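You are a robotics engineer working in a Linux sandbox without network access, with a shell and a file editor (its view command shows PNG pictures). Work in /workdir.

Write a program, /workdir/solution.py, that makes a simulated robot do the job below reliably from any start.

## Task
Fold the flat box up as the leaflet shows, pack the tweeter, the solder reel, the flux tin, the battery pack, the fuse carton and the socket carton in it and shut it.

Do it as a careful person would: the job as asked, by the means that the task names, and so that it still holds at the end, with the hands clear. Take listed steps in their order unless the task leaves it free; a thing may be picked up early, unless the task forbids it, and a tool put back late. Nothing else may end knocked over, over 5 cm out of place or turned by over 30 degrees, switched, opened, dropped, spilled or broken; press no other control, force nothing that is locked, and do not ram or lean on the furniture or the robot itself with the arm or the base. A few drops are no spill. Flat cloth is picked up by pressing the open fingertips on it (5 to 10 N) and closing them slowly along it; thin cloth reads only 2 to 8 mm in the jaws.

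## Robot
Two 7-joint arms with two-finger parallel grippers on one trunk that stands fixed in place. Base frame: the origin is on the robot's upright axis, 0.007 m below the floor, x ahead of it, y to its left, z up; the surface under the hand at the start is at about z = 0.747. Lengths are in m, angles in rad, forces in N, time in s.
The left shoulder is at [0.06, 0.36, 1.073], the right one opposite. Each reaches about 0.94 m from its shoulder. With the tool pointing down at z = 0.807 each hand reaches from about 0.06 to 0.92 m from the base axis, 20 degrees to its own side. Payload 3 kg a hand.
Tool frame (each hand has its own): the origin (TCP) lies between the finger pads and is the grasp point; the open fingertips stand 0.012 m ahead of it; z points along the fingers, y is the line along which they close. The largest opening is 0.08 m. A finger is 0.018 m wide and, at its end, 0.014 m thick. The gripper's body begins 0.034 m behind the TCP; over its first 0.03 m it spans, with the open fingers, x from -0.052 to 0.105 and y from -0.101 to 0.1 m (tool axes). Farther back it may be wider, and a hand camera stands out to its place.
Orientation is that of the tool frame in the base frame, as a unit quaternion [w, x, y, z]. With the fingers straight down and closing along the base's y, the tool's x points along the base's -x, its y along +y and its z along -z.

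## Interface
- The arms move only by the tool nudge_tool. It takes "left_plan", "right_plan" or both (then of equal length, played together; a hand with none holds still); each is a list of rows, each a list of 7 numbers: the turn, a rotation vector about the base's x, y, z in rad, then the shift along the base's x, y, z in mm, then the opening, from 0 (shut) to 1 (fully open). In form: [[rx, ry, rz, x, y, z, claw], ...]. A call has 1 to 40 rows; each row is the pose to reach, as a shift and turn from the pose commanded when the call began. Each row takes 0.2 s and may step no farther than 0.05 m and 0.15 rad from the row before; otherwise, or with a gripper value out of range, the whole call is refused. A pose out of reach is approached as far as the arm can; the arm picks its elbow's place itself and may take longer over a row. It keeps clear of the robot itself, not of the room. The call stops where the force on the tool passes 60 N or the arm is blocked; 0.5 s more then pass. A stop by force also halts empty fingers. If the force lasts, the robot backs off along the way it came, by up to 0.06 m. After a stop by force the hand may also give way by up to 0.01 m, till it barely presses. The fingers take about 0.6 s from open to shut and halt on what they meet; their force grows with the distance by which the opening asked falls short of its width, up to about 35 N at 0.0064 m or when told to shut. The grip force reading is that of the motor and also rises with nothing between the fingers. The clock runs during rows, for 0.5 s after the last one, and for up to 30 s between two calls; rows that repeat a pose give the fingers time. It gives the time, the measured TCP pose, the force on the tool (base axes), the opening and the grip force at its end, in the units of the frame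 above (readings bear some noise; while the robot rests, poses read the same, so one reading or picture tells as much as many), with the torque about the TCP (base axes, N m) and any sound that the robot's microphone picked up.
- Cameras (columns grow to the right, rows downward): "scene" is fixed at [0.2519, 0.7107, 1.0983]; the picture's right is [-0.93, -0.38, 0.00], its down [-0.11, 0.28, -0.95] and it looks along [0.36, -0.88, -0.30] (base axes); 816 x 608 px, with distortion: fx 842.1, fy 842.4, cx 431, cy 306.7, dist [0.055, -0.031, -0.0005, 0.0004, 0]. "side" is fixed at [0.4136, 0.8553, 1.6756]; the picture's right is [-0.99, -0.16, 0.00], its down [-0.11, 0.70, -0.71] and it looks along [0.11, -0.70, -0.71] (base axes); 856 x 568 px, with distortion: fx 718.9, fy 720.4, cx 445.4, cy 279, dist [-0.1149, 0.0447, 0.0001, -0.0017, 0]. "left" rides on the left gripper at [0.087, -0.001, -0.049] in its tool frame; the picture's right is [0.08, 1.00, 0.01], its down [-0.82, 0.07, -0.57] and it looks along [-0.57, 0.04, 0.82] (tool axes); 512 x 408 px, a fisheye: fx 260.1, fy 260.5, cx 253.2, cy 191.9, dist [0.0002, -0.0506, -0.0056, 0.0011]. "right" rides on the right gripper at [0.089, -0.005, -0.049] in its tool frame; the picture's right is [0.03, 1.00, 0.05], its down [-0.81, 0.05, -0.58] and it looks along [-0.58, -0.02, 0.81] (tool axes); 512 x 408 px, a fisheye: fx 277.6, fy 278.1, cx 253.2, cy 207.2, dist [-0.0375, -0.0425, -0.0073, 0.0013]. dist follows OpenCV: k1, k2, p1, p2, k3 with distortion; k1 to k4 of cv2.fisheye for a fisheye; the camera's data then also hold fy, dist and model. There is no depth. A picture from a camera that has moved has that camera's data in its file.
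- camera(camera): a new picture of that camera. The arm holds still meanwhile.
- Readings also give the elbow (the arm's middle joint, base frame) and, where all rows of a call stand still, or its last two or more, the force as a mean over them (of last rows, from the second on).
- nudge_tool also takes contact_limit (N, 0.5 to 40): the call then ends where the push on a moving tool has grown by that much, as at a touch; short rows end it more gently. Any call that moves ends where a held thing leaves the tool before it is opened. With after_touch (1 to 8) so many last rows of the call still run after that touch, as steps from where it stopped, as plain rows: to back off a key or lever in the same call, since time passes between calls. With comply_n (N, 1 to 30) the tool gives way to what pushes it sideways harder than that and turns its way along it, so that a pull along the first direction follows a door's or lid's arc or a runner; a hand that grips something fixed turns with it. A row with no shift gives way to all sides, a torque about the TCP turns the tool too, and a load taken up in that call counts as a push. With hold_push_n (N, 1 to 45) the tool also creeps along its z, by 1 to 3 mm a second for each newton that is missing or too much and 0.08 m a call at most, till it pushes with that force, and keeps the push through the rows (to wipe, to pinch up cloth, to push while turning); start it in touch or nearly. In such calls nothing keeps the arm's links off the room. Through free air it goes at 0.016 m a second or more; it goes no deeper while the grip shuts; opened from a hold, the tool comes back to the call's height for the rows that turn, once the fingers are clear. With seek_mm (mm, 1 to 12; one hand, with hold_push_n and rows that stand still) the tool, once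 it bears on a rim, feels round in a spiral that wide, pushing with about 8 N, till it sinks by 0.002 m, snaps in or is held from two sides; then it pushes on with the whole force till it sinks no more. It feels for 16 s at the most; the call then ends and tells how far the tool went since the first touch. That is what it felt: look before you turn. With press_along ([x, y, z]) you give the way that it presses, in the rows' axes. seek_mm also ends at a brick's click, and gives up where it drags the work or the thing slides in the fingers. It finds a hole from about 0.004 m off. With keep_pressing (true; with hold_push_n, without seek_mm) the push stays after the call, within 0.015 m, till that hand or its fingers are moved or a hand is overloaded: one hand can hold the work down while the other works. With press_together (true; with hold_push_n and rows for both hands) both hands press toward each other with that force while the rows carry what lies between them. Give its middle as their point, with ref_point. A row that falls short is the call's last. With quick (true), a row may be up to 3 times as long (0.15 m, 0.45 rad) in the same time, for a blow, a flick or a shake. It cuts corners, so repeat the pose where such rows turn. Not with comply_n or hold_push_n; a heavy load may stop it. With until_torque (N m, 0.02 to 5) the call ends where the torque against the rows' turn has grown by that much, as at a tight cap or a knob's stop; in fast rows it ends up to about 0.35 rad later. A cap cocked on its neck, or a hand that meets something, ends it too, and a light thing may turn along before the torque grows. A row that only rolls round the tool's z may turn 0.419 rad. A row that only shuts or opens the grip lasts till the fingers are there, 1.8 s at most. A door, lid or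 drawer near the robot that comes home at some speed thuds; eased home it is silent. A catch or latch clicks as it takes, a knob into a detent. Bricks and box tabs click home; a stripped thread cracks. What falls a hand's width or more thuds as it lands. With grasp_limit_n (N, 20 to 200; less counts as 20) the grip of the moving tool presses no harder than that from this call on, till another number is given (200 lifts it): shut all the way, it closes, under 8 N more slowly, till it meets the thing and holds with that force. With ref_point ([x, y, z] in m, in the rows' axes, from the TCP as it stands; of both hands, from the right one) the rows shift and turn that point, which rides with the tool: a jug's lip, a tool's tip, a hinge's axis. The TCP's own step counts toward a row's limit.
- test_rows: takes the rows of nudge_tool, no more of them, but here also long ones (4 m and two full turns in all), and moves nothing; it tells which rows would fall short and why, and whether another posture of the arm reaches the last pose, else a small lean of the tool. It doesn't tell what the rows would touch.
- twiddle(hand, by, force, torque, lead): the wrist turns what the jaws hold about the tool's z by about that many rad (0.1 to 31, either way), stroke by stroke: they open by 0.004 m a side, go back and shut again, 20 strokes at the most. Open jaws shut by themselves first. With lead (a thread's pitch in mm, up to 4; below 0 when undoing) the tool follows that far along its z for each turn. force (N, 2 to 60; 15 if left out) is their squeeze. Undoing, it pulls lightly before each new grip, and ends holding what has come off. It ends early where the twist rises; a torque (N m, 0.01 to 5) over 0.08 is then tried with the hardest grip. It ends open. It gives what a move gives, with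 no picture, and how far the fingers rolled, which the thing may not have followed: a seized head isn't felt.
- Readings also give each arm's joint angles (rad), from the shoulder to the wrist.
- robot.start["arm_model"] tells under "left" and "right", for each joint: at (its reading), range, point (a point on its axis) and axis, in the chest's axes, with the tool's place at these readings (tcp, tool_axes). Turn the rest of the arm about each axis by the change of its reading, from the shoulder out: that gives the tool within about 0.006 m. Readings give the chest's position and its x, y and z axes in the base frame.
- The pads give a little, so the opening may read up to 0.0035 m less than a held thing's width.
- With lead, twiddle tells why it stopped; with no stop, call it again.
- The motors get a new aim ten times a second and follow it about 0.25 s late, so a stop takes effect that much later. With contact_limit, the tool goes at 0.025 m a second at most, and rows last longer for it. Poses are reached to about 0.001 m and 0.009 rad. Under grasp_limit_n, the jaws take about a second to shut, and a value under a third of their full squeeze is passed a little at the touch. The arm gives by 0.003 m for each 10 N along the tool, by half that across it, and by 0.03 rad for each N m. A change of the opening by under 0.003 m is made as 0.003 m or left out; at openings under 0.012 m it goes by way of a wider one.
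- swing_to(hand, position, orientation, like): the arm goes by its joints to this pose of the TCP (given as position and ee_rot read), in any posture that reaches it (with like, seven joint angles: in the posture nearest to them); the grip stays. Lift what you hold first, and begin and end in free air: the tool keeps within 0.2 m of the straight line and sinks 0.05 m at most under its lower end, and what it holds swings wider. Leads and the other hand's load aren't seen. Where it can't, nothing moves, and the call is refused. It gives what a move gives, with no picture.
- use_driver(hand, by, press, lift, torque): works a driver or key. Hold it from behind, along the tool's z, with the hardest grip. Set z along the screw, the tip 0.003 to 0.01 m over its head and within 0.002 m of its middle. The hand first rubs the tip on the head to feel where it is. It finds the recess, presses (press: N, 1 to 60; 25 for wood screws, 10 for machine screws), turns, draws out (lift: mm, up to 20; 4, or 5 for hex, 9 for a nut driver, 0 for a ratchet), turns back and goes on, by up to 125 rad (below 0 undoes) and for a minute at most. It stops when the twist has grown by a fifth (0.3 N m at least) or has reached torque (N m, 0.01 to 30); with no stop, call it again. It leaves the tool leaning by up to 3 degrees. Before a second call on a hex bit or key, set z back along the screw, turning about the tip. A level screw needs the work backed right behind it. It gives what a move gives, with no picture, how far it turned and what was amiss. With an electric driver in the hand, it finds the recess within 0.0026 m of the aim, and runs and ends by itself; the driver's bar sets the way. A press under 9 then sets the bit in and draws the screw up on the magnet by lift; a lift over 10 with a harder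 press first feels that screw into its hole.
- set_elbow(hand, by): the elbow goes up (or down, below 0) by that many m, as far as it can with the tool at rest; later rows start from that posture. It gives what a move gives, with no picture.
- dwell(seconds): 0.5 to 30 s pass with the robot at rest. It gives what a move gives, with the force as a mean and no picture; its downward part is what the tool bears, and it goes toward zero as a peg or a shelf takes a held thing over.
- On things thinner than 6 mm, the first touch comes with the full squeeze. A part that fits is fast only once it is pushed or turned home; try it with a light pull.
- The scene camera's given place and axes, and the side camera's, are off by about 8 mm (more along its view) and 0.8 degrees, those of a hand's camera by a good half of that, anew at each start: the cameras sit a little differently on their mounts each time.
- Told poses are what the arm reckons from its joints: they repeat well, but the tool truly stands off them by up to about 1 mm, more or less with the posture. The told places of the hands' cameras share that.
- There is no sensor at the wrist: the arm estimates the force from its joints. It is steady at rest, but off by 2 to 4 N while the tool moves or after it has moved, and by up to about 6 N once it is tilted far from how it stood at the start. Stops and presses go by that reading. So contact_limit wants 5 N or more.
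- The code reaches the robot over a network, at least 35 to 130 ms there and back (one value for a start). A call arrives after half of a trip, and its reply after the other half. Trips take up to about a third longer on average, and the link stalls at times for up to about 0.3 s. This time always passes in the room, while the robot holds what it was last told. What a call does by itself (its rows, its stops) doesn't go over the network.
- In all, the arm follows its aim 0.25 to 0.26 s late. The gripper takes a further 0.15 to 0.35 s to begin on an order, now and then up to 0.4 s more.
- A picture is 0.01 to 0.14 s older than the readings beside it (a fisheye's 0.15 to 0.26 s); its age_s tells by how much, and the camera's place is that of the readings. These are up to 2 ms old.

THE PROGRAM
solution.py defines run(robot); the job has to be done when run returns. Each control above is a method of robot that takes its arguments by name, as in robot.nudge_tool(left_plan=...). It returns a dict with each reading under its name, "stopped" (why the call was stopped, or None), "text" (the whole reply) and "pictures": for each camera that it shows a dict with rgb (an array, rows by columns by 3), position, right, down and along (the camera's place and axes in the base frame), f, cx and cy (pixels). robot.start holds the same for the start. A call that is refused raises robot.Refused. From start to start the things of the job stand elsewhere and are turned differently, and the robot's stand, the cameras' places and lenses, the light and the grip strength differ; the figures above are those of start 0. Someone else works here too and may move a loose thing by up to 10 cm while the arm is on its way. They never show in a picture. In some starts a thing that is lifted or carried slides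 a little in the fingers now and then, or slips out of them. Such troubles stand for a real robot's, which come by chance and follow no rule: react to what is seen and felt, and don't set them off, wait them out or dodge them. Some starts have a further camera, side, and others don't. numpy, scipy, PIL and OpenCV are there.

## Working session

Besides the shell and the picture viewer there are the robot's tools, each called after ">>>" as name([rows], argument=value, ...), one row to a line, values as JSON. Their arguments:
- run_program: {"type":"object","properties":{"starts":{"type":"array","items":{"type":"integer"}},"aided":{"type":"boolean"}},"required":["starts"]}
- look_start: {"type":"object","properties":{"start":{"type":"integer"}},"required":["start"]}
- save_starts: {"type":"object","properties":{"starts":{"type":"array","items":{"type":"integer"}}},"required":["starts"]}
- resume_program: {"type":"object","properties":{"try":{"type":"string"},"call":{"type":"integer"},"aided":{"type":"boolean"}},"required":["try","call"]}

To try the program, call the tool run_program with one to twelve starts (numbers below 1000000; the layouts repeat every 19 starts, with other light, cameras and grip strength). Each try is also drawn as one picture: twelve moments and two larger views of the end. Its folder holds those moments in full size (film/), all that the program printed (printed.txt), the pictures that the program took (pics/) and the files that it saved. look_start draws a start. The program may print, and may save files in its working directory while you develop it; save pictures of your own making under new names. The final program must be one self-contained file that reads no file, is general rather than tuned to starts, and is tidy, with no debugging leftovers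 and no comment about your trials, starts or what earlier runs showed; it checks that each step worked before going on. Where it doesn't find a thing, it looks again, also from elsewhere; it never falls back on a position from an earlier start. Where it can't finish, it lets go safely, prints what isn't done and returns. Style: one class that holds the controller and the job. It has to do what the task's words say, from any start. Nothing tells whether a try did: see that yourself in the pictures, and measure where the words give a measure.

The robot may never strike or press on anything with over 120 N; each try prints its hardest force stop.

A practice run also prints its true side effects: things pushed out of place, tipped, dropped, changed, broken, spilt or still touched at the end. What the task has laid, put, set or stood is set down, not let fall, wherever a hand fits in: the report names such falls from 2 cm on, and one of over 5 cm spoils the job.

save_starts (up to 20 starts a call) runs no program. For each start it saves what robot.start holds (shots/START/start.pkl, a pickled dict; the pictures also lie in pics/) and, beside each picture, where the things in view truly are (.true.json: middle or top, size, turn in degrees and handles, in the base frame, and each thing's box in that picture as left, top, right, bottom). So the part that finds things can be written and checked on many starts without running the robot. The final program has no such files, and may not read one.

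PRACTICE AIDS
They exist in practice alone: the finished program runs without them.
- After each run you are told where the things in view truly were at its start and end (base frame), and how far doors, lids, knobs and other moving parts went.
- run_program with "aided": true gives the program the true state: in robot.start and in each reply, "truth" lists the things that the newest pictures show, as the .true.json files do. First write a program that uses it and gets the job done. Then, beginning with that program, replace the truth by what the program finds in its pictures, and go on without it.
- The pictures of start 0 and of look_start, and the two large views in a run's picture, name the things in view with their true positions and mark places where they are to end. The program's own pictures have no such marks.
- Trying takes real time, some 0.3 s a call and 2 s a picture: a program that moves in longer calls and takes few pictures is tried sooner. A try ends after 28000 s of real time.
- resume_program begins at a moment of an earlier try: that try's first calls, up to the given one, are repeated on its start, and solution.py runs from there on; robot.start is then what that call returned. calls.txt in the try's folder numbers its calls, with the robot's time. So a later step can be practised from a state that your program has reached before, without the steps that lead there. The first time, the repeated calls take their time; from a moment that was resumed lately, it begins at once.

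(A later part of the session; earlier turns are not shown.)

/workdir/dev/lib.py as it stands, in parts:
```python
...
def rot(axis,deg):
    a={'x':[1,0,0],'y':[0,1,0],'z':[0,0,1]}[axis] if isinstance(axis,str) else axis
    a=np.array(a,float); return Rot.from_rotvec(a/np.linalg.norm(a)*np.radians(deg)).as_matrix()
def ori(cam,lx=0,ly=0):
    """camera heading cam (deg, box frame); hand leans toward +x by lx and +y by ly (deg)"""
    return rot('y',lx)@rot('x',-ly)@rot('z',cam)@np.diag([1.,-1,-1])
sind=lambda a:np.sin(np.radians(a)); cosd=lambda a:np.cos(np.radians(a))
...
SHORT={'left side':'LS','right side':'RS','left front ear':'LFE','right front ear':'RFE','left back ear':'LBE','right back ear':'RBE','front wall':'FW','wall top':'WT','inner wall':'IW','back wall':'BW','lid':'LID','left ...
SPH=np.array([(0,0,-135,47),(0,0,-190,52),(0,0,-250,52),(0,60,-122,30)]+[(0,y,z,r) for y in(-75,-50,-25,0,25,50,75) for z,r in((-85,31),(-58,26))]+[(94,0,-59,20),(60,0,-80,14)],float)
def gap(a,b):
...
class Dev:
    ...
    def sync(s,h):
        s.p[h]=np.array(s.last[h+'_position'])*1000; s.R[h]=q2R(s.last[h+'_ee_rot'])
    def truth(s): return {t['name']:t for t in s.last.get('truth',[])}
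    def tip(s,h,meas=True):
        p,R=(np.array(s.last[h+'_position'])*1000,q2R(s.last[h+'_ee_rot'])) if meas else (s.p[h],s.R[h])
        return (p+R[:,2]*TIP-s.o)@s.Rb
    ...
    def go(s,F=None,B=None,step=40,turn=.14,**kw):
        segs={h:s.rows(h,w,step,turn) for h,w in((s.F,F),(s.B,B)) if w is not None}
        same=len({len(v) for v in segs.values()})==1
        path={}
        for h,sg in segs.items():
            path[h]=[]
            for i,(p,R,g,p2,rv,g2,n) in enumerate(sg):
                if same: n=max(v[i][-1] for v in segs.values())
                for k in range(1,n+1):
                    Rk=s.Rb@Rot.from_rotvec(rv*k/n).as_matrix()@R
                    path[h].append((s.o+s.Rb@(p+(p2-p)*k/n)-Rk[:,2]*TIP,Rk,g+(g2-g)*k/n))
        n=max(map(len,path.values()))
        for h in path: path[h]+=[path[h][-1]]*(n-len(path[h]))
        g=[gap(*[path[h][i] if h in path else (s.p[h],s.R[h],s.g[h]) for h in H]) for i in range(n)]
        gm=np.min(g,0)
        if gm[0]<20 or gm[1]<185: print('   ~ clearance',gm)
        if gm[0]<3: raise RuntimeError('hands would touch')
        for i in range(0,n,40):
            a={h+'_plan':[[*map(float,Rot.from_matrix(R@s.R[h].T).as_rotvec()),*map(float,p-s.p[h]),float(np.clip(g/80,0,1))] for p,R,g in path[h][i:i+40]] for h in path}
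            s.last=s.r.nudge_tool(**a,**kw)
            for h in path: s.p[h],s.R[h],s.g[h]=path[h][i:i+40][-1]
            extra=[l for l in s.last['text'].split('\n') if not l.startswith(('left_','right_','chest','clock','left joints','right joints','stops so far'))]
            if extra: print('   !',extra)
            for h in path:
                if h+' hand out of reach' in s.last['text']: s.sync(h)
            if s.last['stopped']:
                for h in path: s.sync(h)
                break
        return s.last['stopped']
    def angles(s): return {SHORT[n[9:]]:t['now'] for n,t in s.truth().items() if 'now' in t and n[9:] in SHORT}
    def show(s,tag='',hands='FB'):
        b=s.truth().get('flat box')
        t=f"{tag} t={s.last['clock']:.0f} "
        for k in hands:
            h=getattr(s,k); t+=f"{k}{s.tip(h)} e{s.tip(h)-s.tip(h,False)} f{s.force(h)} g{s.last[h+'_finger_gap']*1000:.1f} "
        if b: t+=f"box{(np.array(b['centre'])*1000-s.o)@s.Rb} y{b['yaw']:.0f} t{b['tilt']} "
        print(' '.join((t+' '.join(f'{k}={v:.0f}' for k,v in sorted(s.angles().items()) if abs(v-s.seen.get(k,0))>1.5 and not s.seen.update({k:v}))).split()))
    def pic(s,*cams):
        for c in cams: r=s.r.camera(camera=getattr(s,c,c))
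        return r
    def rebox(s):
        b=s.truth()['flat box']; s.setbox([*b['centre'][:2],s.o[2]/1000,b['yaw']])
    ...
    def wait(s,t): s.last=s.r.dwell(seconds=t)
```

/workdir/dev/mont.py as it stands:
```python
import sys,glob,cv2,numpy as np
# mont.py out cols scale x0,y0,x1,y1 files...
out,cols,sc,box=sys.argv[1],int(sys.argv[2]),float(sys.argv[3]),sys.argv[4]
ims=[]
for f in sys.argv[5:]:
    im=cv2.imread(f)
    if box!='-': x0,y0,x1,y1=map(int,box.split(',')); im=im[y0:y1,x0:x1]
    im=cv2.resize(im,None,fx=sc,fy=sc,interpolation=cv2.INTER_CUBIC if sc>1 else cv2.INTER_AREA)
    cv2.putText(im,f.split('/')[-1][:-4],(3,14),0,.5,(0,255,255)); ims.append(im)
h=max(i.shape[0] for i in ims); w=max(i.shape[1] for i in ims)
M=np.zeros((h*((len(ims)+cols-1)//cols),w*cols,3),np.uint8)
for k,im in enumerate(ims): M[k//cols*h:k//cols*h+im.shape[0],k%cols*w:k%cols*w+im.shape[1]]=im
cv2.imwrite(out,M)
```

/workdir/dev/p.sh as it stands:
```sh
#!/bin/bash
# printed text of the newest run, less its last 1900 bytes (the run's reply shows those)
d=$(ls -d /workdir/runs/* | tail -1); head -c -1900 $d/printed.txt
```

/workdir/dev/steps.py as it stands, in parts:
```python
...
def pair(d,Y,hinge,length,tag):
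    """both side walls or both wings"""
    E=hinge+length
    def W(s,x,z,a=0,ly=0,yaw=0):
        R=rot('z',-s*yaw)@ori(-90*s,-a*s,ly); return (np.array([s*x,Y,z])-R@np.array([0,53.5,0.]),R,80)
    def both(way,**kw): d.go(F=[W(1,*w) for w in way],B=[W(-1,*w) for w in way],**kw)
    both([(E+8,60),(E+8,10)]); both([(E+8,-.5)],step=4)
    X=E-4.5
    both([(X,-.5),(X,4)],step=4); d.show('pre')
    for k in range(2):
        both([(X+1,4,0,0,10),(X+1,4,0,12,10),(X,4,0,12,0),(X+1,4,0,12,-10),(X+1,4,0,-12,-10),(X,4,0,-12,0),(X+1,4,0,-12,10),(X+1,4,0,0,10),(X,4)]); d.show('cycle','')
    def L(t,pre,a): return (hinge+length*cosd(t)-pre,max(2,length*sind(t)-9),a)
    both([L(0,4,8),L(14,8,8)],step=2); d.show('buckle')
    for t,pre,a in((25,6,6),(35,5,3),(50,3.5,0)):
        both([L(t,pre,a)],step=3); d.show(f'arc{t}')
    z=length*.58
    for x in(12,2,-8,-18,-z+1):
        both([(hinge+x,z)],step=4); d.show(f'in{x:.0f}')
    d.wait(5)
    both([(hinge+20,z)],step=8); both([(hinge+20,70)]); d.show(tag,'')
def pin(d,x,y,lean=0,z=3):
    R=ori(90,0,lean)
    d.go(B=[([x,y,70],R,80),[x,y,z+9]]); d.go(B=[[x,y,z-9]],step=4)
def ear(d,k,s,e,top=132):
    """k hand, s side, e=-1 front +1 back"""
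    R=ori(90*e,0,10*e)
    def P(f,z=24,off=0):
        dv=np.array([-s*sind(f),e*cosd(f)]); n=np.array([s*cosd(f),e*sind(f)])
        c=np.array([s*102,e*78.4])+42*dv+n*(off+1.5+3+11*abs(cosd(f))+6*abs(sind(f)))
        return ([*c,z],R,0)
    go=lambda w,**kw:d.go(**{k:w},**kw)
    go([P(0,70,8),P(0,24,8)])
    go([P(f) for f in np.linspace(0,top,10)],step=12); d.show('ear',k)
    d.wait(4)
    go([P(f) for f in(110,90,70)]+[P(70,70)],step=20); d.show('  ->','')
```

>>> run_program(starts=[3], aided=true)

```text
start 3: the program ran to its end; ended at 73 s after 35 calls; force stops 0; side effects: spares is still touched; picture: runs/024_start3/film.png
truly, at the start (base frame, m): flat box middle [0.514, 0.082, 0.746], turned 175.0 degrees; tweeter middle [0.592, 0.393, 0.756], turned -35.0 degrees; flat box inside top [0.514, 0.08, 0.748], turned 175.0 degrees; solder reel middle [0.49, 0.442, 0.755], turned 116.0 degrees; flux tin middle [0.684, -0.208, 0.753], turned 71.0 degrees; battery pack middle [0.442, 0.356, 0.753], turned 163.0 degrees; fuse carton middle [0.537, -0.282, 0.754], turned 49.0 degrees; socket carton middle [0.517, -0.361, 0.755], turned 120.0 degrees; flat box left lid wing middle [0.605, -0.133, 0.746], turned to 0.0 degrees (shut 90.0, open 0.0); flat box lid flap middle [0.488, -0.215, 0.746], turned to 0.0 degrees (shut 90.0, open 0.0); flat box lid middle [0.496, -0.121, 0.746], turned to 0.0 degrees (shut 90.0, open 0.0); flat box inner wall middle [0.528, 0.237, 0.746], turned to 0.0 degrees (shut 90.0, open 0.0); flat box right front ear middle [0.405, 0.199, 0.746], turned to -0.0 degrees (shut 90.0, open 0.0); flat box wall top middle [0.526, 0.211, 0.746], turned to -0.0 degrees (shut 90.0, open 0.0); flat box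 left back ear middle [0.624, -0.032, 0.746], turned to 0.0 degrees (shut 90.0, open 0.0); flat box front wall middle [0.524, 0.186, 0.746], turned to -0.0 degrees (shut 90.0, open 0.0)
truly, at the end (base frame, m): flat box middle [0.466, 0.042, 0.746], turned -180.0 degrees; tweeter middle [0.592, 0.393, 0.756], turned -35.0 degrees; flat box inside top [0.466, 0.04, 0.748], turned -180.0 degrees; solder reel middle [0.49, 0.442, 0.755], turned 116.0 degrees; flux tin middle [0.684, -0.208, 0.753], turned 71.0 degrees; battery pack middle [0.442, 0.356, 0.753], turned 163.0 degrees; fuse carton middle [0.542, -0.305, 0.754], turned 37.0 degrees; socket carton middle [0.517, -0.361, 0.755], turned 120.0 degrees; flat box back wall middle [0.466, -0.062, 0.746], turned to 0.0 degrees (shut 90.0, open 0.0); flat box left front ear middle [0.538, 0.127, 0.773], turned to 76.8 degrees (shut 90.0, open 0.0); flat box front wall middle [0.466, 0.146, 0.747], turned to 0.3 degrees (shut 90.0, open 0.0); flat box wall top middle [0.466, 0.172, 0.747], turned to 0.4 degrees (shut 90.0, open 0.0); flat box left side middle [0.566, 0.042, 0.769], turned to 81.1 degrees (shut 90.0, open 0.0); flat box left back ear middle [0.567, -0.062, 0.768], turned to -1.0 degrees (shut 90.0, open 0.0); flat box inner wall middle [0.466, 0.197, 0.747], turned to 0.2 degrees (shut 90.0, open 0.0); flat box right back ear middle [0.362, -0.062, 0.768], turned to 1.3 degrees (shut 90.0, open 0.0)
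truly, parts that move: flat box left lid wing turns from 90 (shut) to 0 (open) degrees: 0 at the start, 0 to 0 on the way, 0 at the end; flat box lid flap turns from 90 (shut) to 0 (open) degrees: 0 at the start, 0 to 0 on the way, 0 at the end; flat box lid turns from 90 (shut) to 0 (open) degrees: 0 at the start, 0 to 0 on the way, -0 at the end; flat box inner wall turns from 90 (shut) to 0 (open) degrees: 0 at the start, 0 to 0.2 on the way, 0.2 at the end; flat box right front ear turns from 90 (shut) to 0 (open) degrees: -0 at the start, -0 to 134.6 on the way, 77.1 at the end; flat box wall top turns from 90 (shut) to 0 (open) degrees: -0 at the start, -0 to 0.4 on the way, 0.4 at the end; flat box left back ear turns from 90 (shut) to 0 (open) degrees: 0 at the start, -10.3 to 1.4 on the way, -1 at the end; flat box front wall turns from 90 (shut) to 0 (open) degrees: -0 at the start, -0 to 1.1 on the way, 0.3 at the end
moved t=13 box[55.3 45. 2. ] y-180 t0
pre t=18 F[194.5 -1. 3. ] e[ 3.5 -1. -1. ] f[10.2 0.1 0.3] g79.2 B[-195.1 1.4 5.3] e[-4.1 1.4 1.3] f[-8.6 -2.7 -2.4] g79.2 box[0. 1. 6.] y180 t0
cycle t=22 box[-1. 1. 11.] y180 t4 BW=2 RBE=2
cycle t=27 box[-1. 1. 14.] y180 t6
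buckle t=29 F[192.2 -1. 7.6] e[ 6.5 -1. -1.8] f[16.3 -0.6 -1.3] g78.5 B[-192.6 2.5 12.1] e[-6.9 2.5 2.7] f[-16. -1.8 -1.2] g78.5 box[ 0. 1. 11.] y180 t5 LS=2
arc25 t=30 F[193.6 -1. 13.9] e[ 8.7 -1. -1.9] f[22. 1. -1.2] g78.1 B[-194.1 2.2 19.2] e[-9.2 2.2 3.4] f[-21.5 -1.5 -0.9] g78.1 box[ 0. 1. 15.] y180 t5 LS=7 RS=6
arc35 t=31 F[190.1 -1.4 17.7] e[ 7.9 -1.4 -2.2] f[20.8 -0.5 -1.4] g78.1 B[-190.3 2.8 22.7] e[-8.1 2.8 2.8] f[-21.4 -1.1 -0.6] g78.1 box[ 0. 0. 18.] y179 t5 LS=11 RS=11
arc50 t=32 F[179.6 -0.9 24.9] e[ 3.8 -0.9 -1. ] f[12.6 -1. -1.3] g79.0 B[-179.7 0.7 30.4] e[-3.9 0.7 4.5] f[-9.2 -2. 4.4] g79.2 box[-12. 0. 12.] y180 t6 LS=72 RS=8
in12 t=33 F[164.3 -0.1 25.4] e[ 2.3 -0.1 -1. ] f[ 9.6 -0.3 -1.3] g79.4 B[-164.7 1.2 26.6] e[-2.7 1.2 0.2] f[-6.8 -1.8 -0.4] g79.4 box[-28. 1. 14.] y180 t7 BW=0 LS=128 RS=6
in2 t=34 F[156.9 -1. 25.2] e[ 4.9 -1. -1.2] f[15.2 -1.6 -0.2] g78.8 B[-158.3 1.9 27.9] e[-6.3 1.9 1.5] f[-12.5 -0.4 -0.1] g78.8 box[-31. 2. 8.] y179 t3 LBE=-2 LFE=-2 LS=137 RS=24
in-8 t=36 F[144.6 -0.1 29.5] e[ 2.6 -0.1 3.1] f[12.4 -2.7 7.7] g78.8 B[-148.3 1.6 29.1] e[-6.3 1.6 2.7] f[-11.9 -0.9 0.3] g78.8 box[-28. 1. 1.] y180 t0 LBE=-4 LFE=-4 RS=58
in-18 t=37 F[133.5 0. 28.5] e[1.5 0. 2.1] f[7.6 0.9 6.4] g79.4 B[-136.2 0.9 29.2] e[-4.2 0.9 2.8] f[-9.2 -1.7 1.7] g79.0 box[-18. 1. 1.] y180 t0 LBE=-6 LFE=-6 LS=140 RS=91
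in-25 t=38 F[127.1 -0.2 26.1] e[ 2.5 -0.2 -0.3] f[ 6.9 -0.6 0.2] g79.4 B[-128. 0.8 28.8] e[-3.4 0.8 2.4] f[-6.9 -0.6 2.1] g79.2 box[-10. 1. 1.] y180 t0 RS=122
sides t=46 box[-9. 1. 1.] y180 t0 LBE=-1 LFE=-1 LS=83 RS=71
ear t=55 F[ 60.2 -62.6 24.5] e[ 0.3 -0.2 0.5] f[ 1.3 -0.9 -0.6] g0.0 box[-1. -0. 1.] y180 t0 RFE=134 RS=74
-> t=61 box[-2. -0. 1.] y-180 t0 RFE=77 RS=69
ear t=66 F[-59.4 -62.8 24. ] e[ 0.5 -0.4 -0. ] f[ 2.7 -1.1 0. ] g0.0 box[-2. -1. 1.] y-180 t0 LFE=135 LS=86
-> t=73 box[-2. -1. 1.] y-180 t0 LFE=77 LS=81
```

```bash
cd /workdir; dev/p.sh
```

```text
moved t=13 box[55.3 45. 2. ] y-180 t0
pre t=18 F[194.5 -1. 3. ] e[ 3.5 -1. -1. ] f[10.2 0.1 0.3] g79.2 B[-195.1 1.4 5.3] e[-4.1 1.4 1.3] f[-8.6 -2.7 -2.4] g79.2 box[0. 1. 6.] y180 t0
cycle t=22 box[-1. 1. 11.] y180 t4 BW=2 RBE=2
cycle t
```

```bash
cd /workdir
cat >> dev/steps.py <<'E'
def front(d):
    def W(y,z,ly=0,lx=0,yaw=0,g=80):
        R=rot('z',-yaw)@ori(0,lx,ly); return (np.array([0,y,z])+R@np.array([0,13.5+g/2,0.]),R,g)
    go=lambda way,**kw:d.go(F=[W(*w) for w in way],**kw)
    go([(-185,70),(-185,10)]); go([(-185,-.5),(-172,-.5),(-172,3)],step=4); d.show('pre','F')
    Y=-171.5
    for k in range(2):
        go([(Y-1,3,0,0,10),(Y-1,3,0,12,10),(Y,3,0,12,0),(Y-1,3,0,12,-10),(Y-1,3,0,-12,-10),(Y,3,0,-12,0),(Y-1,3,0,-12,10),(Y-1,3,0,0,10),(Y,3)]); d.show('cycle','F')
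        Y+=1
    for t in(30,50,70,90):
        go([(-81.5-93*cosd(u)+3,93*sind(u)-10) for u in(t-10,t)],step=8); d.show(f'arc{t}','F')
    for t in(30,60,85):
        go([(-78+33*sind(u),48+33*cosd(u)) for u in(t-15,t)],step=8); d.show(f'over{t}','F')
    return go
E
cat > solution.py <<'E'
import sys; sys.path.insert(0,'/workdir/dev')
from steps import *
def run(robot):
    d=Dev(robot); d.p[d.B][2]-=8
    d.go(F=[([0,-230,75],ori(0),80)],B=[d.tip(d.B)+[0,0,20]]); pin(d,0,60,14)
    front(d)
    d.pic('scene','side')
E
```

```text
(no output)
```

>>> resume_program(try="024_start3", call=34, aided=true)

```text
start 3: the program ran to its end; ended at 103 s after 16 calls; force stops 0; side effects: spares is still touched; spares inner is still touched; picture: runs/025_start3/film.png
truly, at the start (base frame, m): flat box middle [0.514, 0.082, 0.746], turned 175.0 degrees; tweeter middle [0.592, 0.393, 0.756], turned -35.0 degrees; flat box inside top [0.514, 0.08, 0.748], turned 175.0 degrees; solder reel middle [0.49, 0.442, 0.755], turned 116.0 degrees; flux tin middle [0.684, -0.208, 0.753], turned 71.0 degrees; battery pack middle [0.442, 0.356, 0.753], turned 163.0 degrees; fuse carton middle [0.537, -0.282, 0.754], turned 49.0 degrees; socket carton middle [0.517, -0.361, 0.755], turned 120.0 degrees; flat box left lid wing middle [0.605, -0.133, 0.746], turned to 0.0 degrees (shut 90.0, open 0.0); flat box lid flap middle [0.488, -0.215, 0.746], turned to 0.0 degrees (shut 90.0, open 0.0); flat box lid middle [0.496, -0.121, 0.746], turned to 0.0 degrees (shut 90.0, open 0.0); flat box inner wall middle [0.528, 0.237, 0.746], turned to 0.0 degrees (shut 90.0, open 0.0); flat box right front ear middle [0.405, 0.199, 0.746], turned to -0.0 degrees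 (shut 90.0, open 0.0); flat box wall top middle [0.526, 0.211, 0.746], turned to -0.0 degrees (shut 90.0, open 0.0); flat box left back ear middle [0.624, -0.032, 0.746], turned to 0.0 degrees (shut 90.0, open 0.0); flat box front wall middle [0.524, 0.186, 0.746], turned to -0.0 degrees (shut 90.0, open 0.0)
truly, at the end (base frame, m): flat box middle [0.468, 0.041, 0.746], turned -180.0 degrees; tweeter middle [0.592, 0.393, 0.756], turned -35.0 degrees; flat box inside top [0.468, 0.039, 0.748], turned -180.0 degrees; solder reel middle [0.49, 0.442, 0.755], turned 116.0 degrees; flux tin middle [0.684, -0.208, 0.753], turned 71.0 degrees; battery pack middle [0.442, 0.357, 0.753], turned 164.0 degrees; fuse carton middle [0.542, -0.305, 0.754], turned 37.0 degrees; socket carton middle [0.517, -0.361, 0.755], turned 120.0 degrees; flat box wall top middle [0.468, 0.114, 0.793], turned to 52.9 degrees (shut 90.0, open 0.0); flat box back wall middle [0.469, -0.064, 0.746], turned to 0.0 degrees (shut 90.0, open 0.0); flat box front wall middle [0.468, 0.12, 0.769], turned to 96.0 degrees (shut 90.0, open 0.0); flat box inner wall middle [0.468, 0.09, 0.801], turned to 15.0 degrees (shut 90.0, open 0.0); flat box right front ear middle [0.389, 0.103, 0.774], turned to 122.1 degrees (shut 90.0, open 0.0); flat box left front ear middle [0.546, 0.105, 0.774], turned to 119.3 degrees (shut 90.0, open 0.0); flat box right back ear middle [0.367, -0.063, 0.768], turned to 1.3 degrees (shut 90.0, open 0.0); flat box left back ear middle [0.571, -0.063, 0.768], turned to -1.0 degrees (shut 90.0, open 0.0)
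truly, parts that move: flat box left lid wing turns from 90 (shut) to 0 (open) degrees: 0 at the start, 0 to 0 on the way, 0 at the end; flat box lid flap turns from 90 (shut) to 0 (open) degrees: 0 at the start, 0 to 0 on the way, 0 at the end; flat box lid turns from 90 (shut) to 0 (open) degrees: 0 at the start, 0 to 0 on the way, -0 at the end; flat box inner wall turns from 90 (shut) to 0 (open) degrees: 0 at the start, 0 to 15 on the way, 15 at the end; flat box right front ear turns from 90 (shut) to 0 (open) degrees: -0 at the start, -0 to 134.6 on the way, 122.1 at the end; flat box wall top turns from 90 (shut) to 0 (open) degrees: -0 at the start, -0 to 52.9 on the way, 52.9 at the end; flat box left back ear turns from 90 (shut) to 0 (open) degrees: 0 at the start, -10.3 to 1.4 on the way, -1 at the end; flat box front wall turns from 90 (shut) to 0 (open) degrees: -0 at the start, -0 to 96.6 on the way, 96 at the end
pre t=82 F[ 0.4 -229.5 2. ] e[ 0.4 -4. -1. ] f[ 0.1 -13.8 -1. ] g78.8 box[0. 0. 1.] y-180 t0 LS=81 RS=69
cycle t=87 F[ -0.7 -227. 2.7] e[-0.7 -2. -0.3] f[-1.4 -5.8 -1.4] g79.2 box[-2. 2. 1.] y-180 t0 FW=4 IW=2 WT=2
cycle t=92 F[ -1. -225.9 2.6] e[-1. -1.9 -0.4] f[-3. -6.5 0.4] g79.2 box[-2. 2. 1.] y180 t0 FW=6 IW=4 WT=5
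arc30 t=94 F[ -0.5 -213. 36.1] e[-0.5 -0.4 -0.4] f[-0.7 -4.2 -1.1] g79.6 box[-2. 2. 1.] y-180 t0 FW=23 IW=9 WT=10
arc50 t=95 F[ -0.2 -191.6 60.8] e[-0.2 0.2 -0.4] f[ 0.3 -3. -1.2] g79.6 box[-2. 2. 1.] y-180 t0 FW=44
arc70 t=97 F[ 0. -163.8 76.7] e[ 0. 0. -0.7] f[ 1.4 -2.9 -0.5] g79.8 box[-2. 2. 1.] y-180 t0 FW=64 LS=79
arc90 t=99 F[ -0.2 -131.5 82.2] e[-0.2 0.5 -0.8] f[ 1.1 -2.6 -0.3] g79.8 box[-2. 2. 1.] y-180 t0 FW=88 IW=6 LFE=89 RFE=89 WT=6
over30 t=100 F[ -0.3 -115.3 78.1] e[-0.3 -0.3 1.5] f[ 2.1 -3.6 5.8] g79.6 box[-2. 2. 1.] y-180 t0 FW=95 IW=11 LFE=116 RFE=102 WT=14
over60 t=102 F[ -0.3 -101.1 67.2] e[-0.3 1.8 2.7] f[1.4 0.2 7. ] g80.0 box[-2. 2. 1.] y-180 t0 FW=97 IW=13 LFE=120 RFE=114 WT=37
over85 t=103 F[ -0.6 -96.3 56.9] e[-0.6 2.3 6. ] f[ 3.1 -1.6 12.8] g80.0 box[-2. 1. 1.] y-180 t0 IW=15 RFE=122 WT=53
```

```bash
cd /workdir; ls runs/025_start3/pics runs/025_start3/film | head -40; python3 dev/mont.py dev/a.png 2 1.5 200,200,700,560 $(ls runs/025_start3/pics/*.png | tail -2)
```

```text
runs/025_start3/film:
00_0s.png
01_13s.png
02_18s.png
03_33s.png
04_43s.png
05_55s.png
06_61s.png
07_73s.png
08_79s.png
09_94s.png
10_99s.png
11_103s.png

runs/025_start3/pics:
065_scene.json
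065_scene.png
066_side.json
066_side.png
```

View /workdir/dev/a.png

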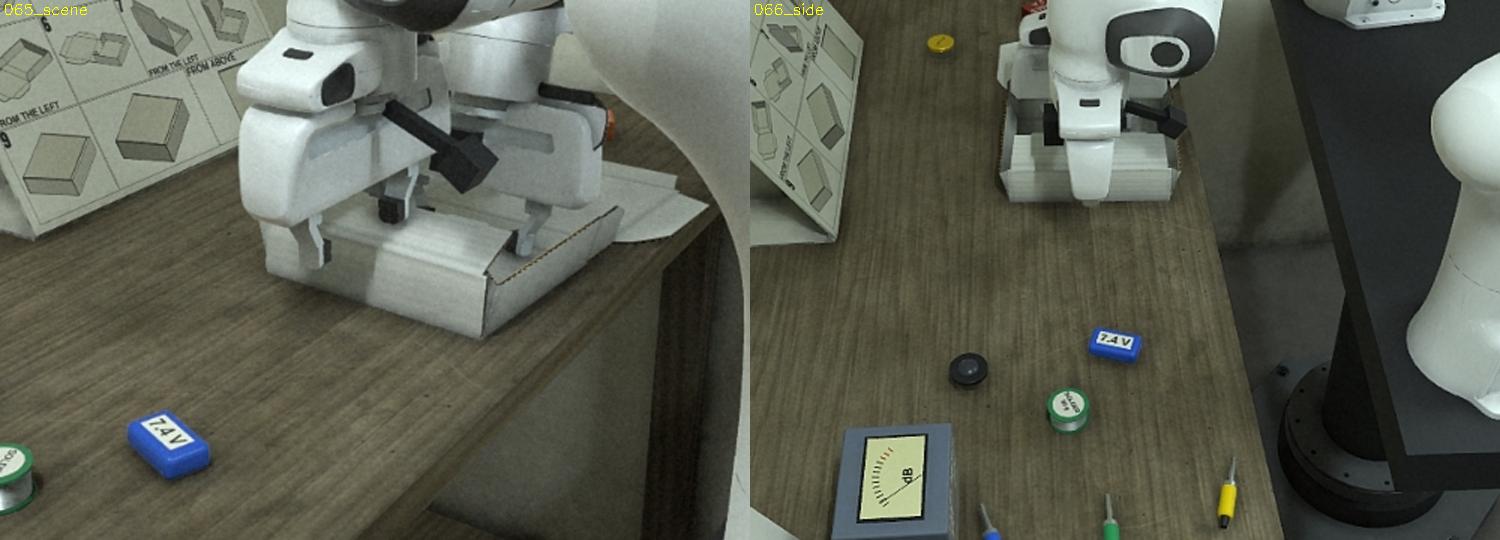

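```bash
cd /workdir
python3 - <<'E'
s=open('dev/steps.py').read()
a=s.index("    def L(t,pre,a)"); b=s.index("    d.wait(5)")
s=s[:a]+'''    both([(X-1,2,10),(E-12,2,10)],step=2); d.show('buckle')
    both([(E-14,4,10)],step=2); d.show('buckle')
    both([(E-17,12,5),(E-22,20,0)],step=3); d.show('up')
    z=length*.58
    both([(hinge+12,z),(hinge-z-3,z)],step=4); d.show(f'in')
'''+s[b:]
a=s.index("    for t in(30,50,70,90)")
s=s[:a]+'''    go([(-81.5-93*cosd(u)+3,93*sind(u)-10) for u in(20,30,40,50,60,70)]+[(-94,85),(-79,88)],step=8); d.show('up','F')
    for y,z in((-62,85),(-52,75),(-51,66),(-46,57),(-42,49),(-36,47)):
        go([(y,z)],step=6); d.show(f'over','F')
    for y,z in((-49.5,36),(-49,22),(-55,16),(-63.5,12),(-70,10),(-75,10)):
        go([(y+13.5,z,0,0,0,y+84.5)],step=4); d.show('pinch','F')
'''
s=s.replace("d.show('cycle','')","").replace("d.show('cycle','F')","").replace("d.show('pre')","").replace("d.show('ear',k)","")
open('dev/steps.py','w').write(s)
E
cat > solution.py <<'E'
import sys; sys.path.insert(0,'/workdir/dev')
from steps import *
def run(robot):
    d=Dev(robot)
    d.go(F=[([200,-120,150],ori(-90),80)],B=[([0,50,100],ori(90),80)])
    # carry to the canonical place
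    def W(s,x,z,dx=0,dy=0,yaw=0):
        Q=rot('z',yaw); return (Q@np.array([s*(x+53.5),0,z])+[dx,60+dy,0],Q@ori(-90*s),80)
    def both(way,**kw): d.go(F=[W(1,*w) for w in way],B=[W(-1,*w) for w in way],**kw)
    d.go(B=[W(-1,150,40)]); both([(150,40),(150,10)]); both([(150,-.5),(138.5,-.5),(138.5,1)],step=4)
    both([(138.5,1,50,15,5)],step=15); both([(150,1,50,15,5),(150,40,50,15,5)],step=10); d.rebox()
    pair(d,0,96.5,45.5,'sides'); d.rebox()
    d.go(F=[([130,-150,70],ori(-90,0,-10),0)])
    pin(d,0,60,14)
    ear(d,'F',1,-1); ear(d,'F',-1,-1)
    d.go(F=[([0,-230,75],ori(0),80)])
    front(d)
    d.pic('scene','side')
E
```

```text
(no output)
```

>>> run_program(starts=[3], aided=true)

```text
start 3: the program ran to its end; ended at 102 s after 49 calls; force stops 2, the hardest at 88 N; side effects: spares is still touched; picture: runs/026_start3/film.png
truly, at the start (base frame, m): flat box middle [0.514, 0.082, 0.746], turned 175.0 degrees; tweeter middle [0.592, 0.393, 0.756], turned -35.0 degrees; flat box inside top [0.514, 0.08, 0.748], turned 175.0 degrees; solder reel middle [0.49, 0.442, 0.755], turned 116.0 degrees; flux tin middle [0.684, -0.208, 0.753], turned 71.0 degrees; battery pack middle [0.442, 0.356, 0.753], turned 163.0 degrees; fuse carton middle [0.537, -0.282, 0.754], turned 49.0 degrees; socket carton middle [0.517, -0.361, 0.755], turned 120.0 degrees; flat box left lid wing middle [0.605, -0.133, 0.746], turned to 0.0 degrees (shut 90.0, open 0.0); flat box lid flap middle [0.488, -0.215, 0.746], turned to 0.0 degrees (shut 90.0, open 0.0); flat box lid middle [0.496, -0.121, 0.746], turned to 0.0 degrees (shut 90.0, open 0.0); flat box inner wall middle [0.528, 0.237, 0.746], turned to 0.0 degrees (shut 90.0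, open 0.0); flat box right front ear middle [0.405, 0.199, 0.746], turned to -0.0 degrees (shut 90.0, open 0.0); flat box wall top middle [0.526, 0.211, 0.746], turned to -0.0 degrees (shut 90.0, open 0.0); flat box left back ear middle [0.624, -0.032, 0.746], turned to 0.0 degrees (shut 90.0, open 0.0); flat box front wall middle [0.524, 0.186, 0.746], turned to -0.0 degrees (shut 90.0, open 0.0)
truly, at the end (base frame, m): flat box middle [0.465, 0.069, 0.746], turned 179.0 degrees; tweeter middle [0.592, 0.393, 0.756], turned -35.0 degrees; flat box inside top [0.465, 0.067, 0.748], turned 179.0 degrees; solder reel middle [0.49, 0.442, 0.755], turned 116.0 degrees; flux tin middle [0.684, -0.208, 0.753], turned 71.0 degrees; battery pack middle [0.428, 0.345, 0.771], turned -98.0 degrees; fuse carton middle [0.537, -0.282, 0.754], turned 49.0 degrees; socket carton middle [0.517, -0.361, 0.755], turned 120.0 degrees; flat box front wall middle [0.467, 0.173, 0.746], turned to 0.0 degrees (shut 90.0, open 0.0); flat box back wall middle [0.464, -0.035, 0.746], turned to 0.0 degrees (shut 90.0, open 0.0); flat box wall top middle [0.467, 0.199, 0.746], turned to -0.0 degrees (shut 90.0, open 0.0); flat box right front ear middle [0.392, 0.154, 0.775], turned to 78.6 degrees (shut 90.0, open 0.0); flat box inner wall middle [0.467, 0.225, 0.746], turned to 0.0 degrees (shut 90.0, open 0.0); flat box left front ear middle [0.54, 0.153, 0.773], turned to 76.4 degrees (shut 90.0, open 0.0); flat box left back ear middle [0.565, -0.036, 0.768], turned to -1.1 degrees (shut 90.0, open 0.0); flat box right back ear middle [0.362, -0.033, 0.768], turned to -1.3 degrees (shut 90.0, open 0.0)
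truly, parts that move: flat box left lid wing turns from 90 (shut) to 0 (open) degrees: 0 at the start, 0 to 0 on the way, 0 at the end; flat box lid flap turns from 90 (shut) to 0 (open) degrees: 0 at the start, 0 to 0 on the way, 0 at the end; flat box lid turns from 90 (shut) to 0 (open) degrees: 0 at the start, 0 to 0 on the way, -0 at the end; flat box inner wall turns from 90 (shut) to 0 (open) degrees: 0 at the start, 0 to 0.3 on the way, 0 at the end; flat box right front ear turns from 90 (shut) to 0 (open) degrees: -0 at the start, -1.2 to 137.5 on the way, 78.6 at the end; flat box wall top turns from 90 (shut) to 0 (open) degrees: -0 at the start, -0 to 0.6 on the way, -0 at the end; flat box left back ear turns from 90 (shut) to 0 (open) degrees: 0 at the start, -7.4 to 2.4 on the way, -1.1 at the end; flat box front wall turns from 90 (shut) to 0 (open) degrees: -0 at the start, -0 to 1.1 on the way, 0 at the end
 3.9 3.1] f[-23.1 -1.1 -0.4] g77.9 box[0. 0. 9.] y179 t4 BW=3 LBE=2 LS=6 RBE=3
buckle t=29 F[190.5 -1.6 10.8] e[ 9.8 -1.6 -2.5] f[26.2 -0.7 -0.9] g77.5 B[-192.2 4.3 17.1] e[-11.5 4.3 3.8] f[-24.2 -1.1 0.6] g77.5 box[ 1. -0. 8.] y179 t4 LS=11 RS=3
up t=31 F[176.5 -0.6 19.4] e[ 3. -0.6 -0.6] f[11.4 -1.4 -0.7] g79.0 B[-176.6 -0.3 26.9] e[-3.1 -0.3 6.9] f[-7.6 -1. 9.2] g79.4 box[-16. -1. 10.] y180 t5 LS=82 RS=9
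in t=34 F[124. -0.5 25.7] e[ 3.4 -0.5 -0.7] f[10.1 -1.1 -0.3] g79.2 B[-124.9 1.2 29.1] e[-4.3 1.2 2.7] f[-7.7 -1. 1.9] g79.2 box[-5. 0. 1.] y180 t0 BW=-0 LBE=-6 LFE=-5 LS=139 RBE=-0 RS=135
sides t=43 box[-4. 0. 1.] y180 t0 LBE=-1 LFE=-1 LS=82 RS=78
-> t=58 box[-1. -0. 1.] y180 t0 RFE=79
-> t=70 box[-2. -1. 1.] y180 t0 LFE=76 LS=80
   ! ['stopped in row 3 (left hand): the force on the tool passed its limit at 88 N (the readings are from after the stop); the commanded pose is now the measured one']
pre t=77 F[ -1.3 -232. 13.6] e[-1.3 -6.5 10.6] f[ 4.5 -14.8 41.3] g80.2 box[-2. -1. 1.] y180 t0 RS=76
   ! ['stopped in row 3 (left hand): the force on the tool passed its limit at 73 N (the readings are from after the stop); the commanded pose is now the measured one']
up t=88 F[ 0.3 -131.6 87.8] e[ 0.3 0.9 -0.2] f[ 1. -0.9 -0.5] g80.0 box[-3. -0. 1.] y179 t0
over t=89 F[ 1. -114.5 85. ] e[1. 1. 0.] f[ 0.7 0.1 -1. ] g80.0 box[-3. -0. 1.] y179 t0
over t=90 F[ 0.5 -104.4 74.9] e[ 0.5 1.1 -0.1] f[ 1.1 -0.2 -0.5] g80.0 box[-3. -0. 1.] y179 t0
over t=91 F[ 0.6 -103.4 65.9] e[ 0.6 1.1 -0.1] f[1.5 0.1 1.8] g80.0 box[-3. -0. 1.] y179 t0
over t=92 F[ 0.5 -98.6 56.8] e[ 0.5 0.9 -0.2] f[ 1.3 -0.5 1. ] g80.0 box[-3. -0. 1.] y179 t0
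over t=93 F[ 0.1 -94.6 48.9] e[ 0.1 0.9 -0.1] f[ 1.8 0.9 -0.7] g80.0 box[-3. -0. 1.] y179 t0
over t=94 F[ 0.7 -89.1 46.6] e[ 0.7 0.4 -0.4] f[ 0.8 -1. 0.2] g80.0 box[-3. -0. 1.] y179 t0
   ~ clearance [  9.6 187.1]
pinch t=96 F[ 0.1 -68.8 37.3] e[ 0.1 -1.8 1.3] f[ 2.9 -9.5 3.3] g34.6 box[-3. 1. 1.] y179 t0
   ~ clearance [  9.8 183.7]
pinch t=97 F[ -1.3 -68. 28.1] e[-1.3 -1.2 6.1] f[ 3. -11.7 12.5] g34.6 box[-3. 2. 1.] y179 t0
   ~ clearance [ 13.2 184.7]
pinch t=98 F[ -1.1 -71.3 20.3] e[-1.1 -1.5 4.3] f[ 2.6 -8.9 10.8] g28.7 box[-4. 2. 1.] y179 t0
   ~ clearance [ 17.9 187.5]
pinch t=100 F[ 0.2 -74.4 13.8] e[ 0.2 -0.4 1.8] f[ 1. -7. 5.3] g20.5 box[-4. 2. 1.] y179 t0
pinch t=101 F[ 0.5 -76.8 10.2] e[0.5 0.4 0.2] f[ 1.4 -2.5 2.3] g14.6 box[-3. 2. 1.] y179 t0
pinch t=102 F[ 0.3 -78.7 9.8] e[ 0.3 1. -0.2] f[1.5 0.8 0.1] g9.3 box[-3. 2. 1.] y179 t0
```

```bash
cd /workdir; dev/p.sh; python3 dev/mont.py dev/a.png 2 1.2 200,200,700,560 $(ls $(ls -d runs/* | tail -1)/pics/*.png | tail -2)
```

```text
buckle t=28 F[191. -1.4 9.4] e[ 8.4 -1.4 -1.9] f[23.4 0.1 -0.8] g77.9 B[-192.3 3.9 14.4] e[-9.6 3.9 3.1] f[-23.1 -1.1 -0.4] g77.9 box[0. 0. 9.] y179 t4 BW=3 LBE=2 LS=6 RBE=3
buckle t=29 F[190.5 -1.6 10.8] e[ 9.8 -1.6 -2.5] f[26.2 -0.7 -0.9] g77.5 B[-192.2 4.3 17.1] e[-11.5 4.3 3.8] f[-24.2 -1.1 0.6] g77.5 box[ 1. -0. 8.] y179 t4 LS=11 RS=3
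up t=31 F[176.5 -0.6 19.4] e[ 3. -0.6 -0.6] f[11.4 -1.4 -0.7] g79.0 B[-176.6 -0.3 26.9] e[-3.1 -0.3 6.9] f[-7.6 -1. 9.2] g79.4 box[-16. -1. 10.] y180 t5 LS=82 RS=9
in t=34 F[124. -0.5 25.7] e[ 3.4 -0.5 -0.7] f[10.1 -1.1 -0.3] g79.2 B[-124.9 1.2 29.1] e[-4.3 1.2 2.7] f[-7.7 -1. 1.9] g79.2 box[-5. 0. 1.] y180 t0 BW=-0 LBE=-6 LFE=-5 LS=139 RBE=-0 RS=135
```

```bash
cd /workdir; ls runs/026_start3/film; python3 dev/mont.py dev/a.png 2 1 - $(ls $(ls -d runs/* | tail -1)/pics/*.png | tail -2)
```

```text
00_0s.png
01_13s.png
02_22s.png
03_34s.png
04_46s.png
05_52s.png
06_64s.png
07_70s.png
08_83s.png
09_93s.png
10_99s.png
11_102s.png
```

View /workdir/dev/a.png

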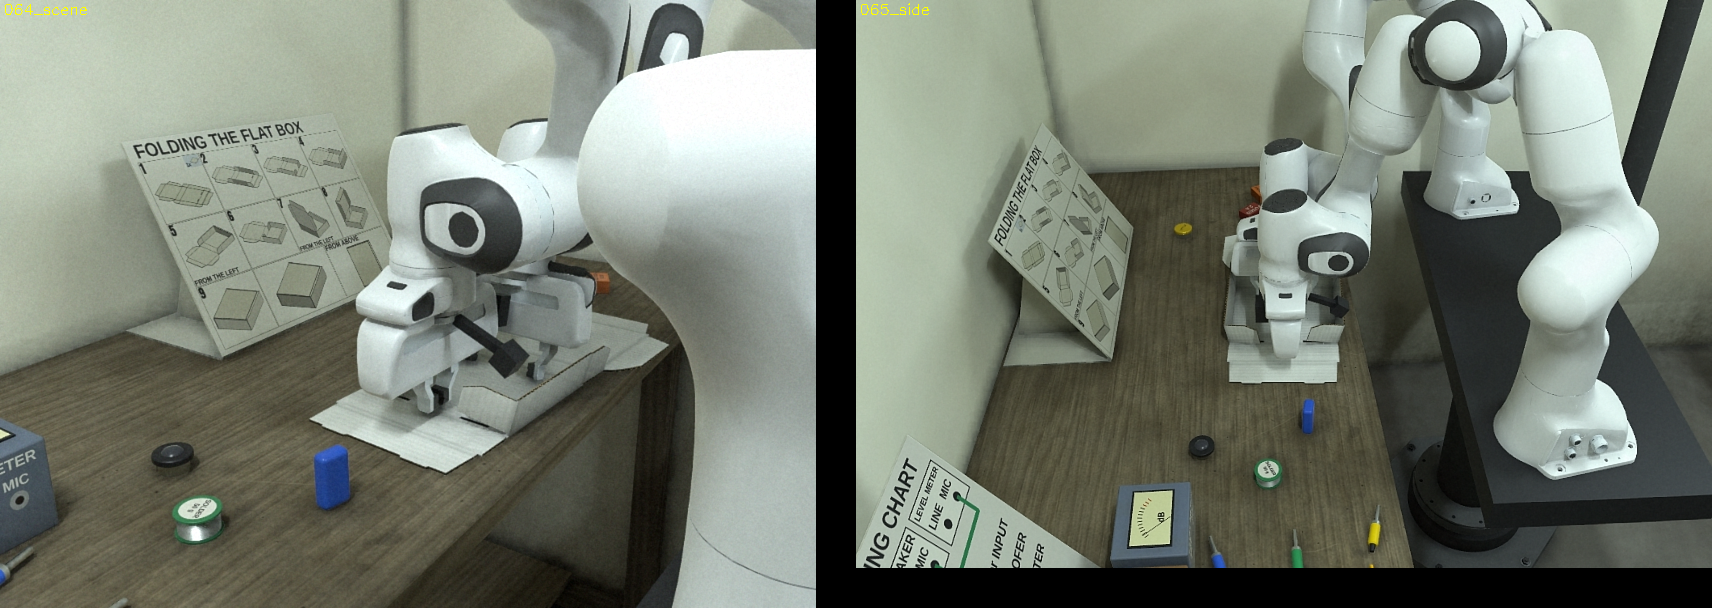

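```bash
cd /workdir
python3 - <<'E'
s=open('dev/lib.py').read()
s=s.replace("+[(94,0,-59,20),(60,0,-80,14)]","+[(94,0,-59,20),(60,0,-80,14),(-25,0,-58,27),(-25,0,-85,27)]")
s=s.replace("""                for h in path: s.sync(h)
                break""","""                for h in path: s.sync(h)
                if not kw.get('contact_limit'): s.show('STOP'); raise RuntimeError('stopped')
                break""")
open('dev/lib.py','w').write(s)
s=open('dev/steps.py').read()
a=s.index("    for y,z in((-62,85)")
s=s[:a]+'''    for w in((-62,85),(-52,75),(-51,66,-4),(-46,57,-8),(-42,50,-10),(-36,48,-10)):
        go([w],step=6); d.show(f'over','F')
    d.go(B=[d.tip(d.B)+[0,10,15],[0,200,80]],step=15)
    for y,z,ly in((-49.5,36,-5),(-49,22,0),(-55,16,0),(-63.5,12,0),(-70,10,0),(-75,10,0)):
        go([(y+13.5,z,ly,0,0,y+84.5)],step=4); d.show('pinch','F')
def move_item(d,k,name,xy,zb=0):
    t=d.r.start and d.truth()[name]; h=getattr(d,k); go=lambda w,**kw:d.go(**{k:w},**kw)
    p=(np.array(t['centre'])*1000-d.o)@d.Rb; q=(np.array([*xy,0])*1000-d.o)@d.Rb
    a=(t['yaw']-d.yaw+90)%180-90
    go([([p[0],p[1],100],ori(a),60),[p[0],p[1],40]]); go([[p[0],p[1],3]],step=10); go([(None,None,0)],grasp_limit_n=20)
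    go([[p[0],p[1],80],[q[0],q[1],80],[q[0],q[1],20]]); go([[q[0],q[1],3]],step=6); go([(None,None,60)],grasp_limit_n=200); go([[q[0],q[1],120]])
'''
open('dev/steps.py','w').write(s)
s=open('solution.py').read()
s=s.replace("    d.go(F=[([200,-120","    move_item(d,'F','battery pack',(.68,.3)); move_item(d,'B','fuse carton',(.66,-.38)); move_item(d,'B','socket carton',(.64,-.46)); move_item(d,'B','flux tin',(.74,-.42))\n    d.go(F=[([200,-120")
s=s.replace("    d.pic('scene','side')","    d.pic('scene')")
open('solution.py','w').write(s)
E
sed -i "s/; d.show('buckle')//; s/; d.show('up')//; s/; d.show(f'in')//" dev/steps.py
```

```text
(no output)
```

>>> run_program(starts=[3], aided=true)

```text
start 3: the program crashed; ended at 34 s after 18 calls; force stops 1, the hardest at 60 N; side effects: sp jacks is still touched; picture: runs/027_start3/film.png
truly, at the start (base frame, m): flat box middle [0.514, 0.082, 0.746], turned 175.0 degrees; tweeter middle [0.592, 0.393, 0.756], turned -35.0 degrees; flat box inside top [0.514, 0.08, 0.748], turned 175.0 degrees; solder reel middle [0.49, 0.442, 0.755], turned 116.0 degrees; flux tin middle [0.684, -0.208, 0.753], turned 71.0 degrees; battery pack middle [0.442, 0.356, 0.753], turned 163.0 degrees; fuse carton middle [0.537, -0.282, 0.754], turned 49.0 degrees; socket carton middle [0.517, -0.361, 0.755], turned 120.0 degrees; flat box left lid wing middle [0.605, -0.133, 0.746], turned to 0.0 degrees (shut 90.0, open 0.0); flat box lid flap middle [0.488, -0.215, 0.746], turned to 0.0 degrees (shut 90.0, open 0.0); flat box lid middle [0.496, -0.121, 0.746], turned to 0.0 degrees (shut 90.0, open 0.0); flat box inner wall middle [0.528, 0.237, 0.746], turned to 0.0 degrees (shut 90.0, open 0.0);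 flat box right front ear middle [0.405, 0.199, 0.746], turned to -0.0 degrees (shut 90.0, open 0.0); flat box wall top middle [0.526, 0.211, 0.746], turned to -0.0 degrees (shut 90.0, open 0.0); flat box left back ear middle [0.624, -0.032, 0.746], turned to 0.0 degrees (shut 90.0, open 0.0); flat box front wall middle [0.524, 0.186, 0.746], turned to -0.0 degrees (shut 90.0, open 0.0)
truly, at the end (base frame, m): flat box middle [0.514, 0.082, 0.746], turned 175.0 degrees; tweeter middle [0.592, 0.393, 0.756], turned -35.0 degrees; flat box inside top [0.514, 0.08, 0.748], turned 175.0 degrees; solder reel middle [0.49, 0.442, 0.755], turned 116.0 degrees; flux tin middle [0.684, -0.208, 0.753], turned 71.0 degrees; battery pack middle [0.681, 0.3, 0.753], turned 163.0 degrees; fuse carton middle [0.66, -0.38, 0.754], turned 49.0 degrees; socket carton middle [0.638, -0.457, 0.828], turned 120.0 degrees; flat box left front ear middle [0.642, 0.177, 0.746], turned to -0.0 degrees (shut 90.0, open 0.0); flat box inner wall middle [0.528, 0.237, 0.746], turned to 0.0 degrees (shut 90.0, open 0.0); flat box wall top middle [0.526, 0.211, 0.746], turned to -0.0 degrees (shut 90.0, open 0.0); flat box front wall middle [0.524, 0.186, 0.746], turned to -0.0 degrees (shut 90.0, open 0.0); flat box left side middle [0.633, 0.071, 0.746], turned to 0.0 degrees (shut 90.0, open 0.0); flat box lid flap middle [0.488, -0.215, 0.746], turned to 0.0 degrees (shut 90.0, open 0.0); flat box right front ear middle [0.405, 0.199, 0.746], turned to -0.0 degrees (shut 90.0, open 0.0); flat box left lid wing middle [0.605, -0.133, 0.746], turned to 0.0 degrees (shut 90.0, open 0.0)
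truly, parts that move: flat box left lid wing turns from 90 (shut) to 0 (open) degrees: 0 at the start, 0 to 0 on the way, 0 at the end; flat box lid flap turns from 90 (shut) to 0 (open) degrees: 0 at the start, 0 to 0 on the way, 0 at the end; flat box lid turns from 90 (shut) to 0 (open) degrees: 0 at the start, 0 to 0 on the way, 0 at the end; flat box inner wall turns from 90 (shut) to 0 (open) degrees: 0 at the start, 0 to 0 on the way, 0 at the end; flat box right front ear turns from 90 (shut) to 0 (open) degrees: -0 at the start, -0 to -0 on the way, -0 at the end; flat box wall top turns from 90 (shut) to 0 (open) degrees: -0 at the start, -0 to -0 on the way, -0 at the end; flat box left back ear turns from 90 (shut) to 0 (open) degrees: 0 at the start, 0 to 0 on the way, 0 at the end; flat box front wall turns from 90 (shut) to 0 (open) degrees: -0 at the start, -0 to -0 on the way, -0 at the end
   ! ['stopped in row 8 (right hand): the force on the tool passed its limit at 60 N (the readings are from after the stop); the commanded pose is now the measured one']
STOP t=34 F[-146.7 -231.6 119.2] e[-0.3 -0. -0.8] f[ 2. 0.2 -0.8] g59.7 B[-169.8 526.2 76. ] e[0. 0. 0.] f[ 0.3 -1.8 -0.8] g29.5 box[0. 0. 1.] y175 t0
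Traceback (most recent call last):
  File "solution.py", line 5, in run
    move_item(d,'F','battery pack',(.68,.3)); move_item(d,'B','fuse carton',(.66,-.38)); move_item(d,'B','socket carton',(.64,-.46)); move_item(d,'B','flux tin',(.74,-.42))
                                                                                         ~~~~~~~~~^^^^^^^^^^^^^^^^^^^^^^^^^^^^^^^^^^
  File "/workdir/dev/steps.py", line 55, in move_item
    go([[p[0],p[1],80],[q[0],q[1],80],[q[0],q[1],20]]); go([[q[0],q[1],3]],step=6); go([(None,None,60)],grasp_limit_n=200); go([[q[0],q[1],120]])
    ~~^^^^^^^^^^^^^^^^^^^^^^^^^^^^^^^^^^^^^^^^^^^^^^^^
  File "/workdir/dev/steps.py", line 51, in <lambda>
    t=d.r.start and d.truth()[name]; h=getattr(d,k); go=lambda w,**kw:d.go(**{k:w},**kw)
                                                                      ~~~~^^^^^^^^^^^^^^
  File "/workdir/dev/lib.py", line 76, in go
    if not kw.get('contact_limit'): s.show('STOP'); raise RuntimeError('stopped')
                                                    ^^^^^^^^^^^^^^^^^^^^^^^^^^^^^
RuntimeError: stopped
```

```bash
cd /workdir; dev/p.sh
```

```text
(no output)
```

```bash
cd /workdir
sed -i "s/; move_item(d,'B'.*//" solution.py
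```

```text
(no output)
```

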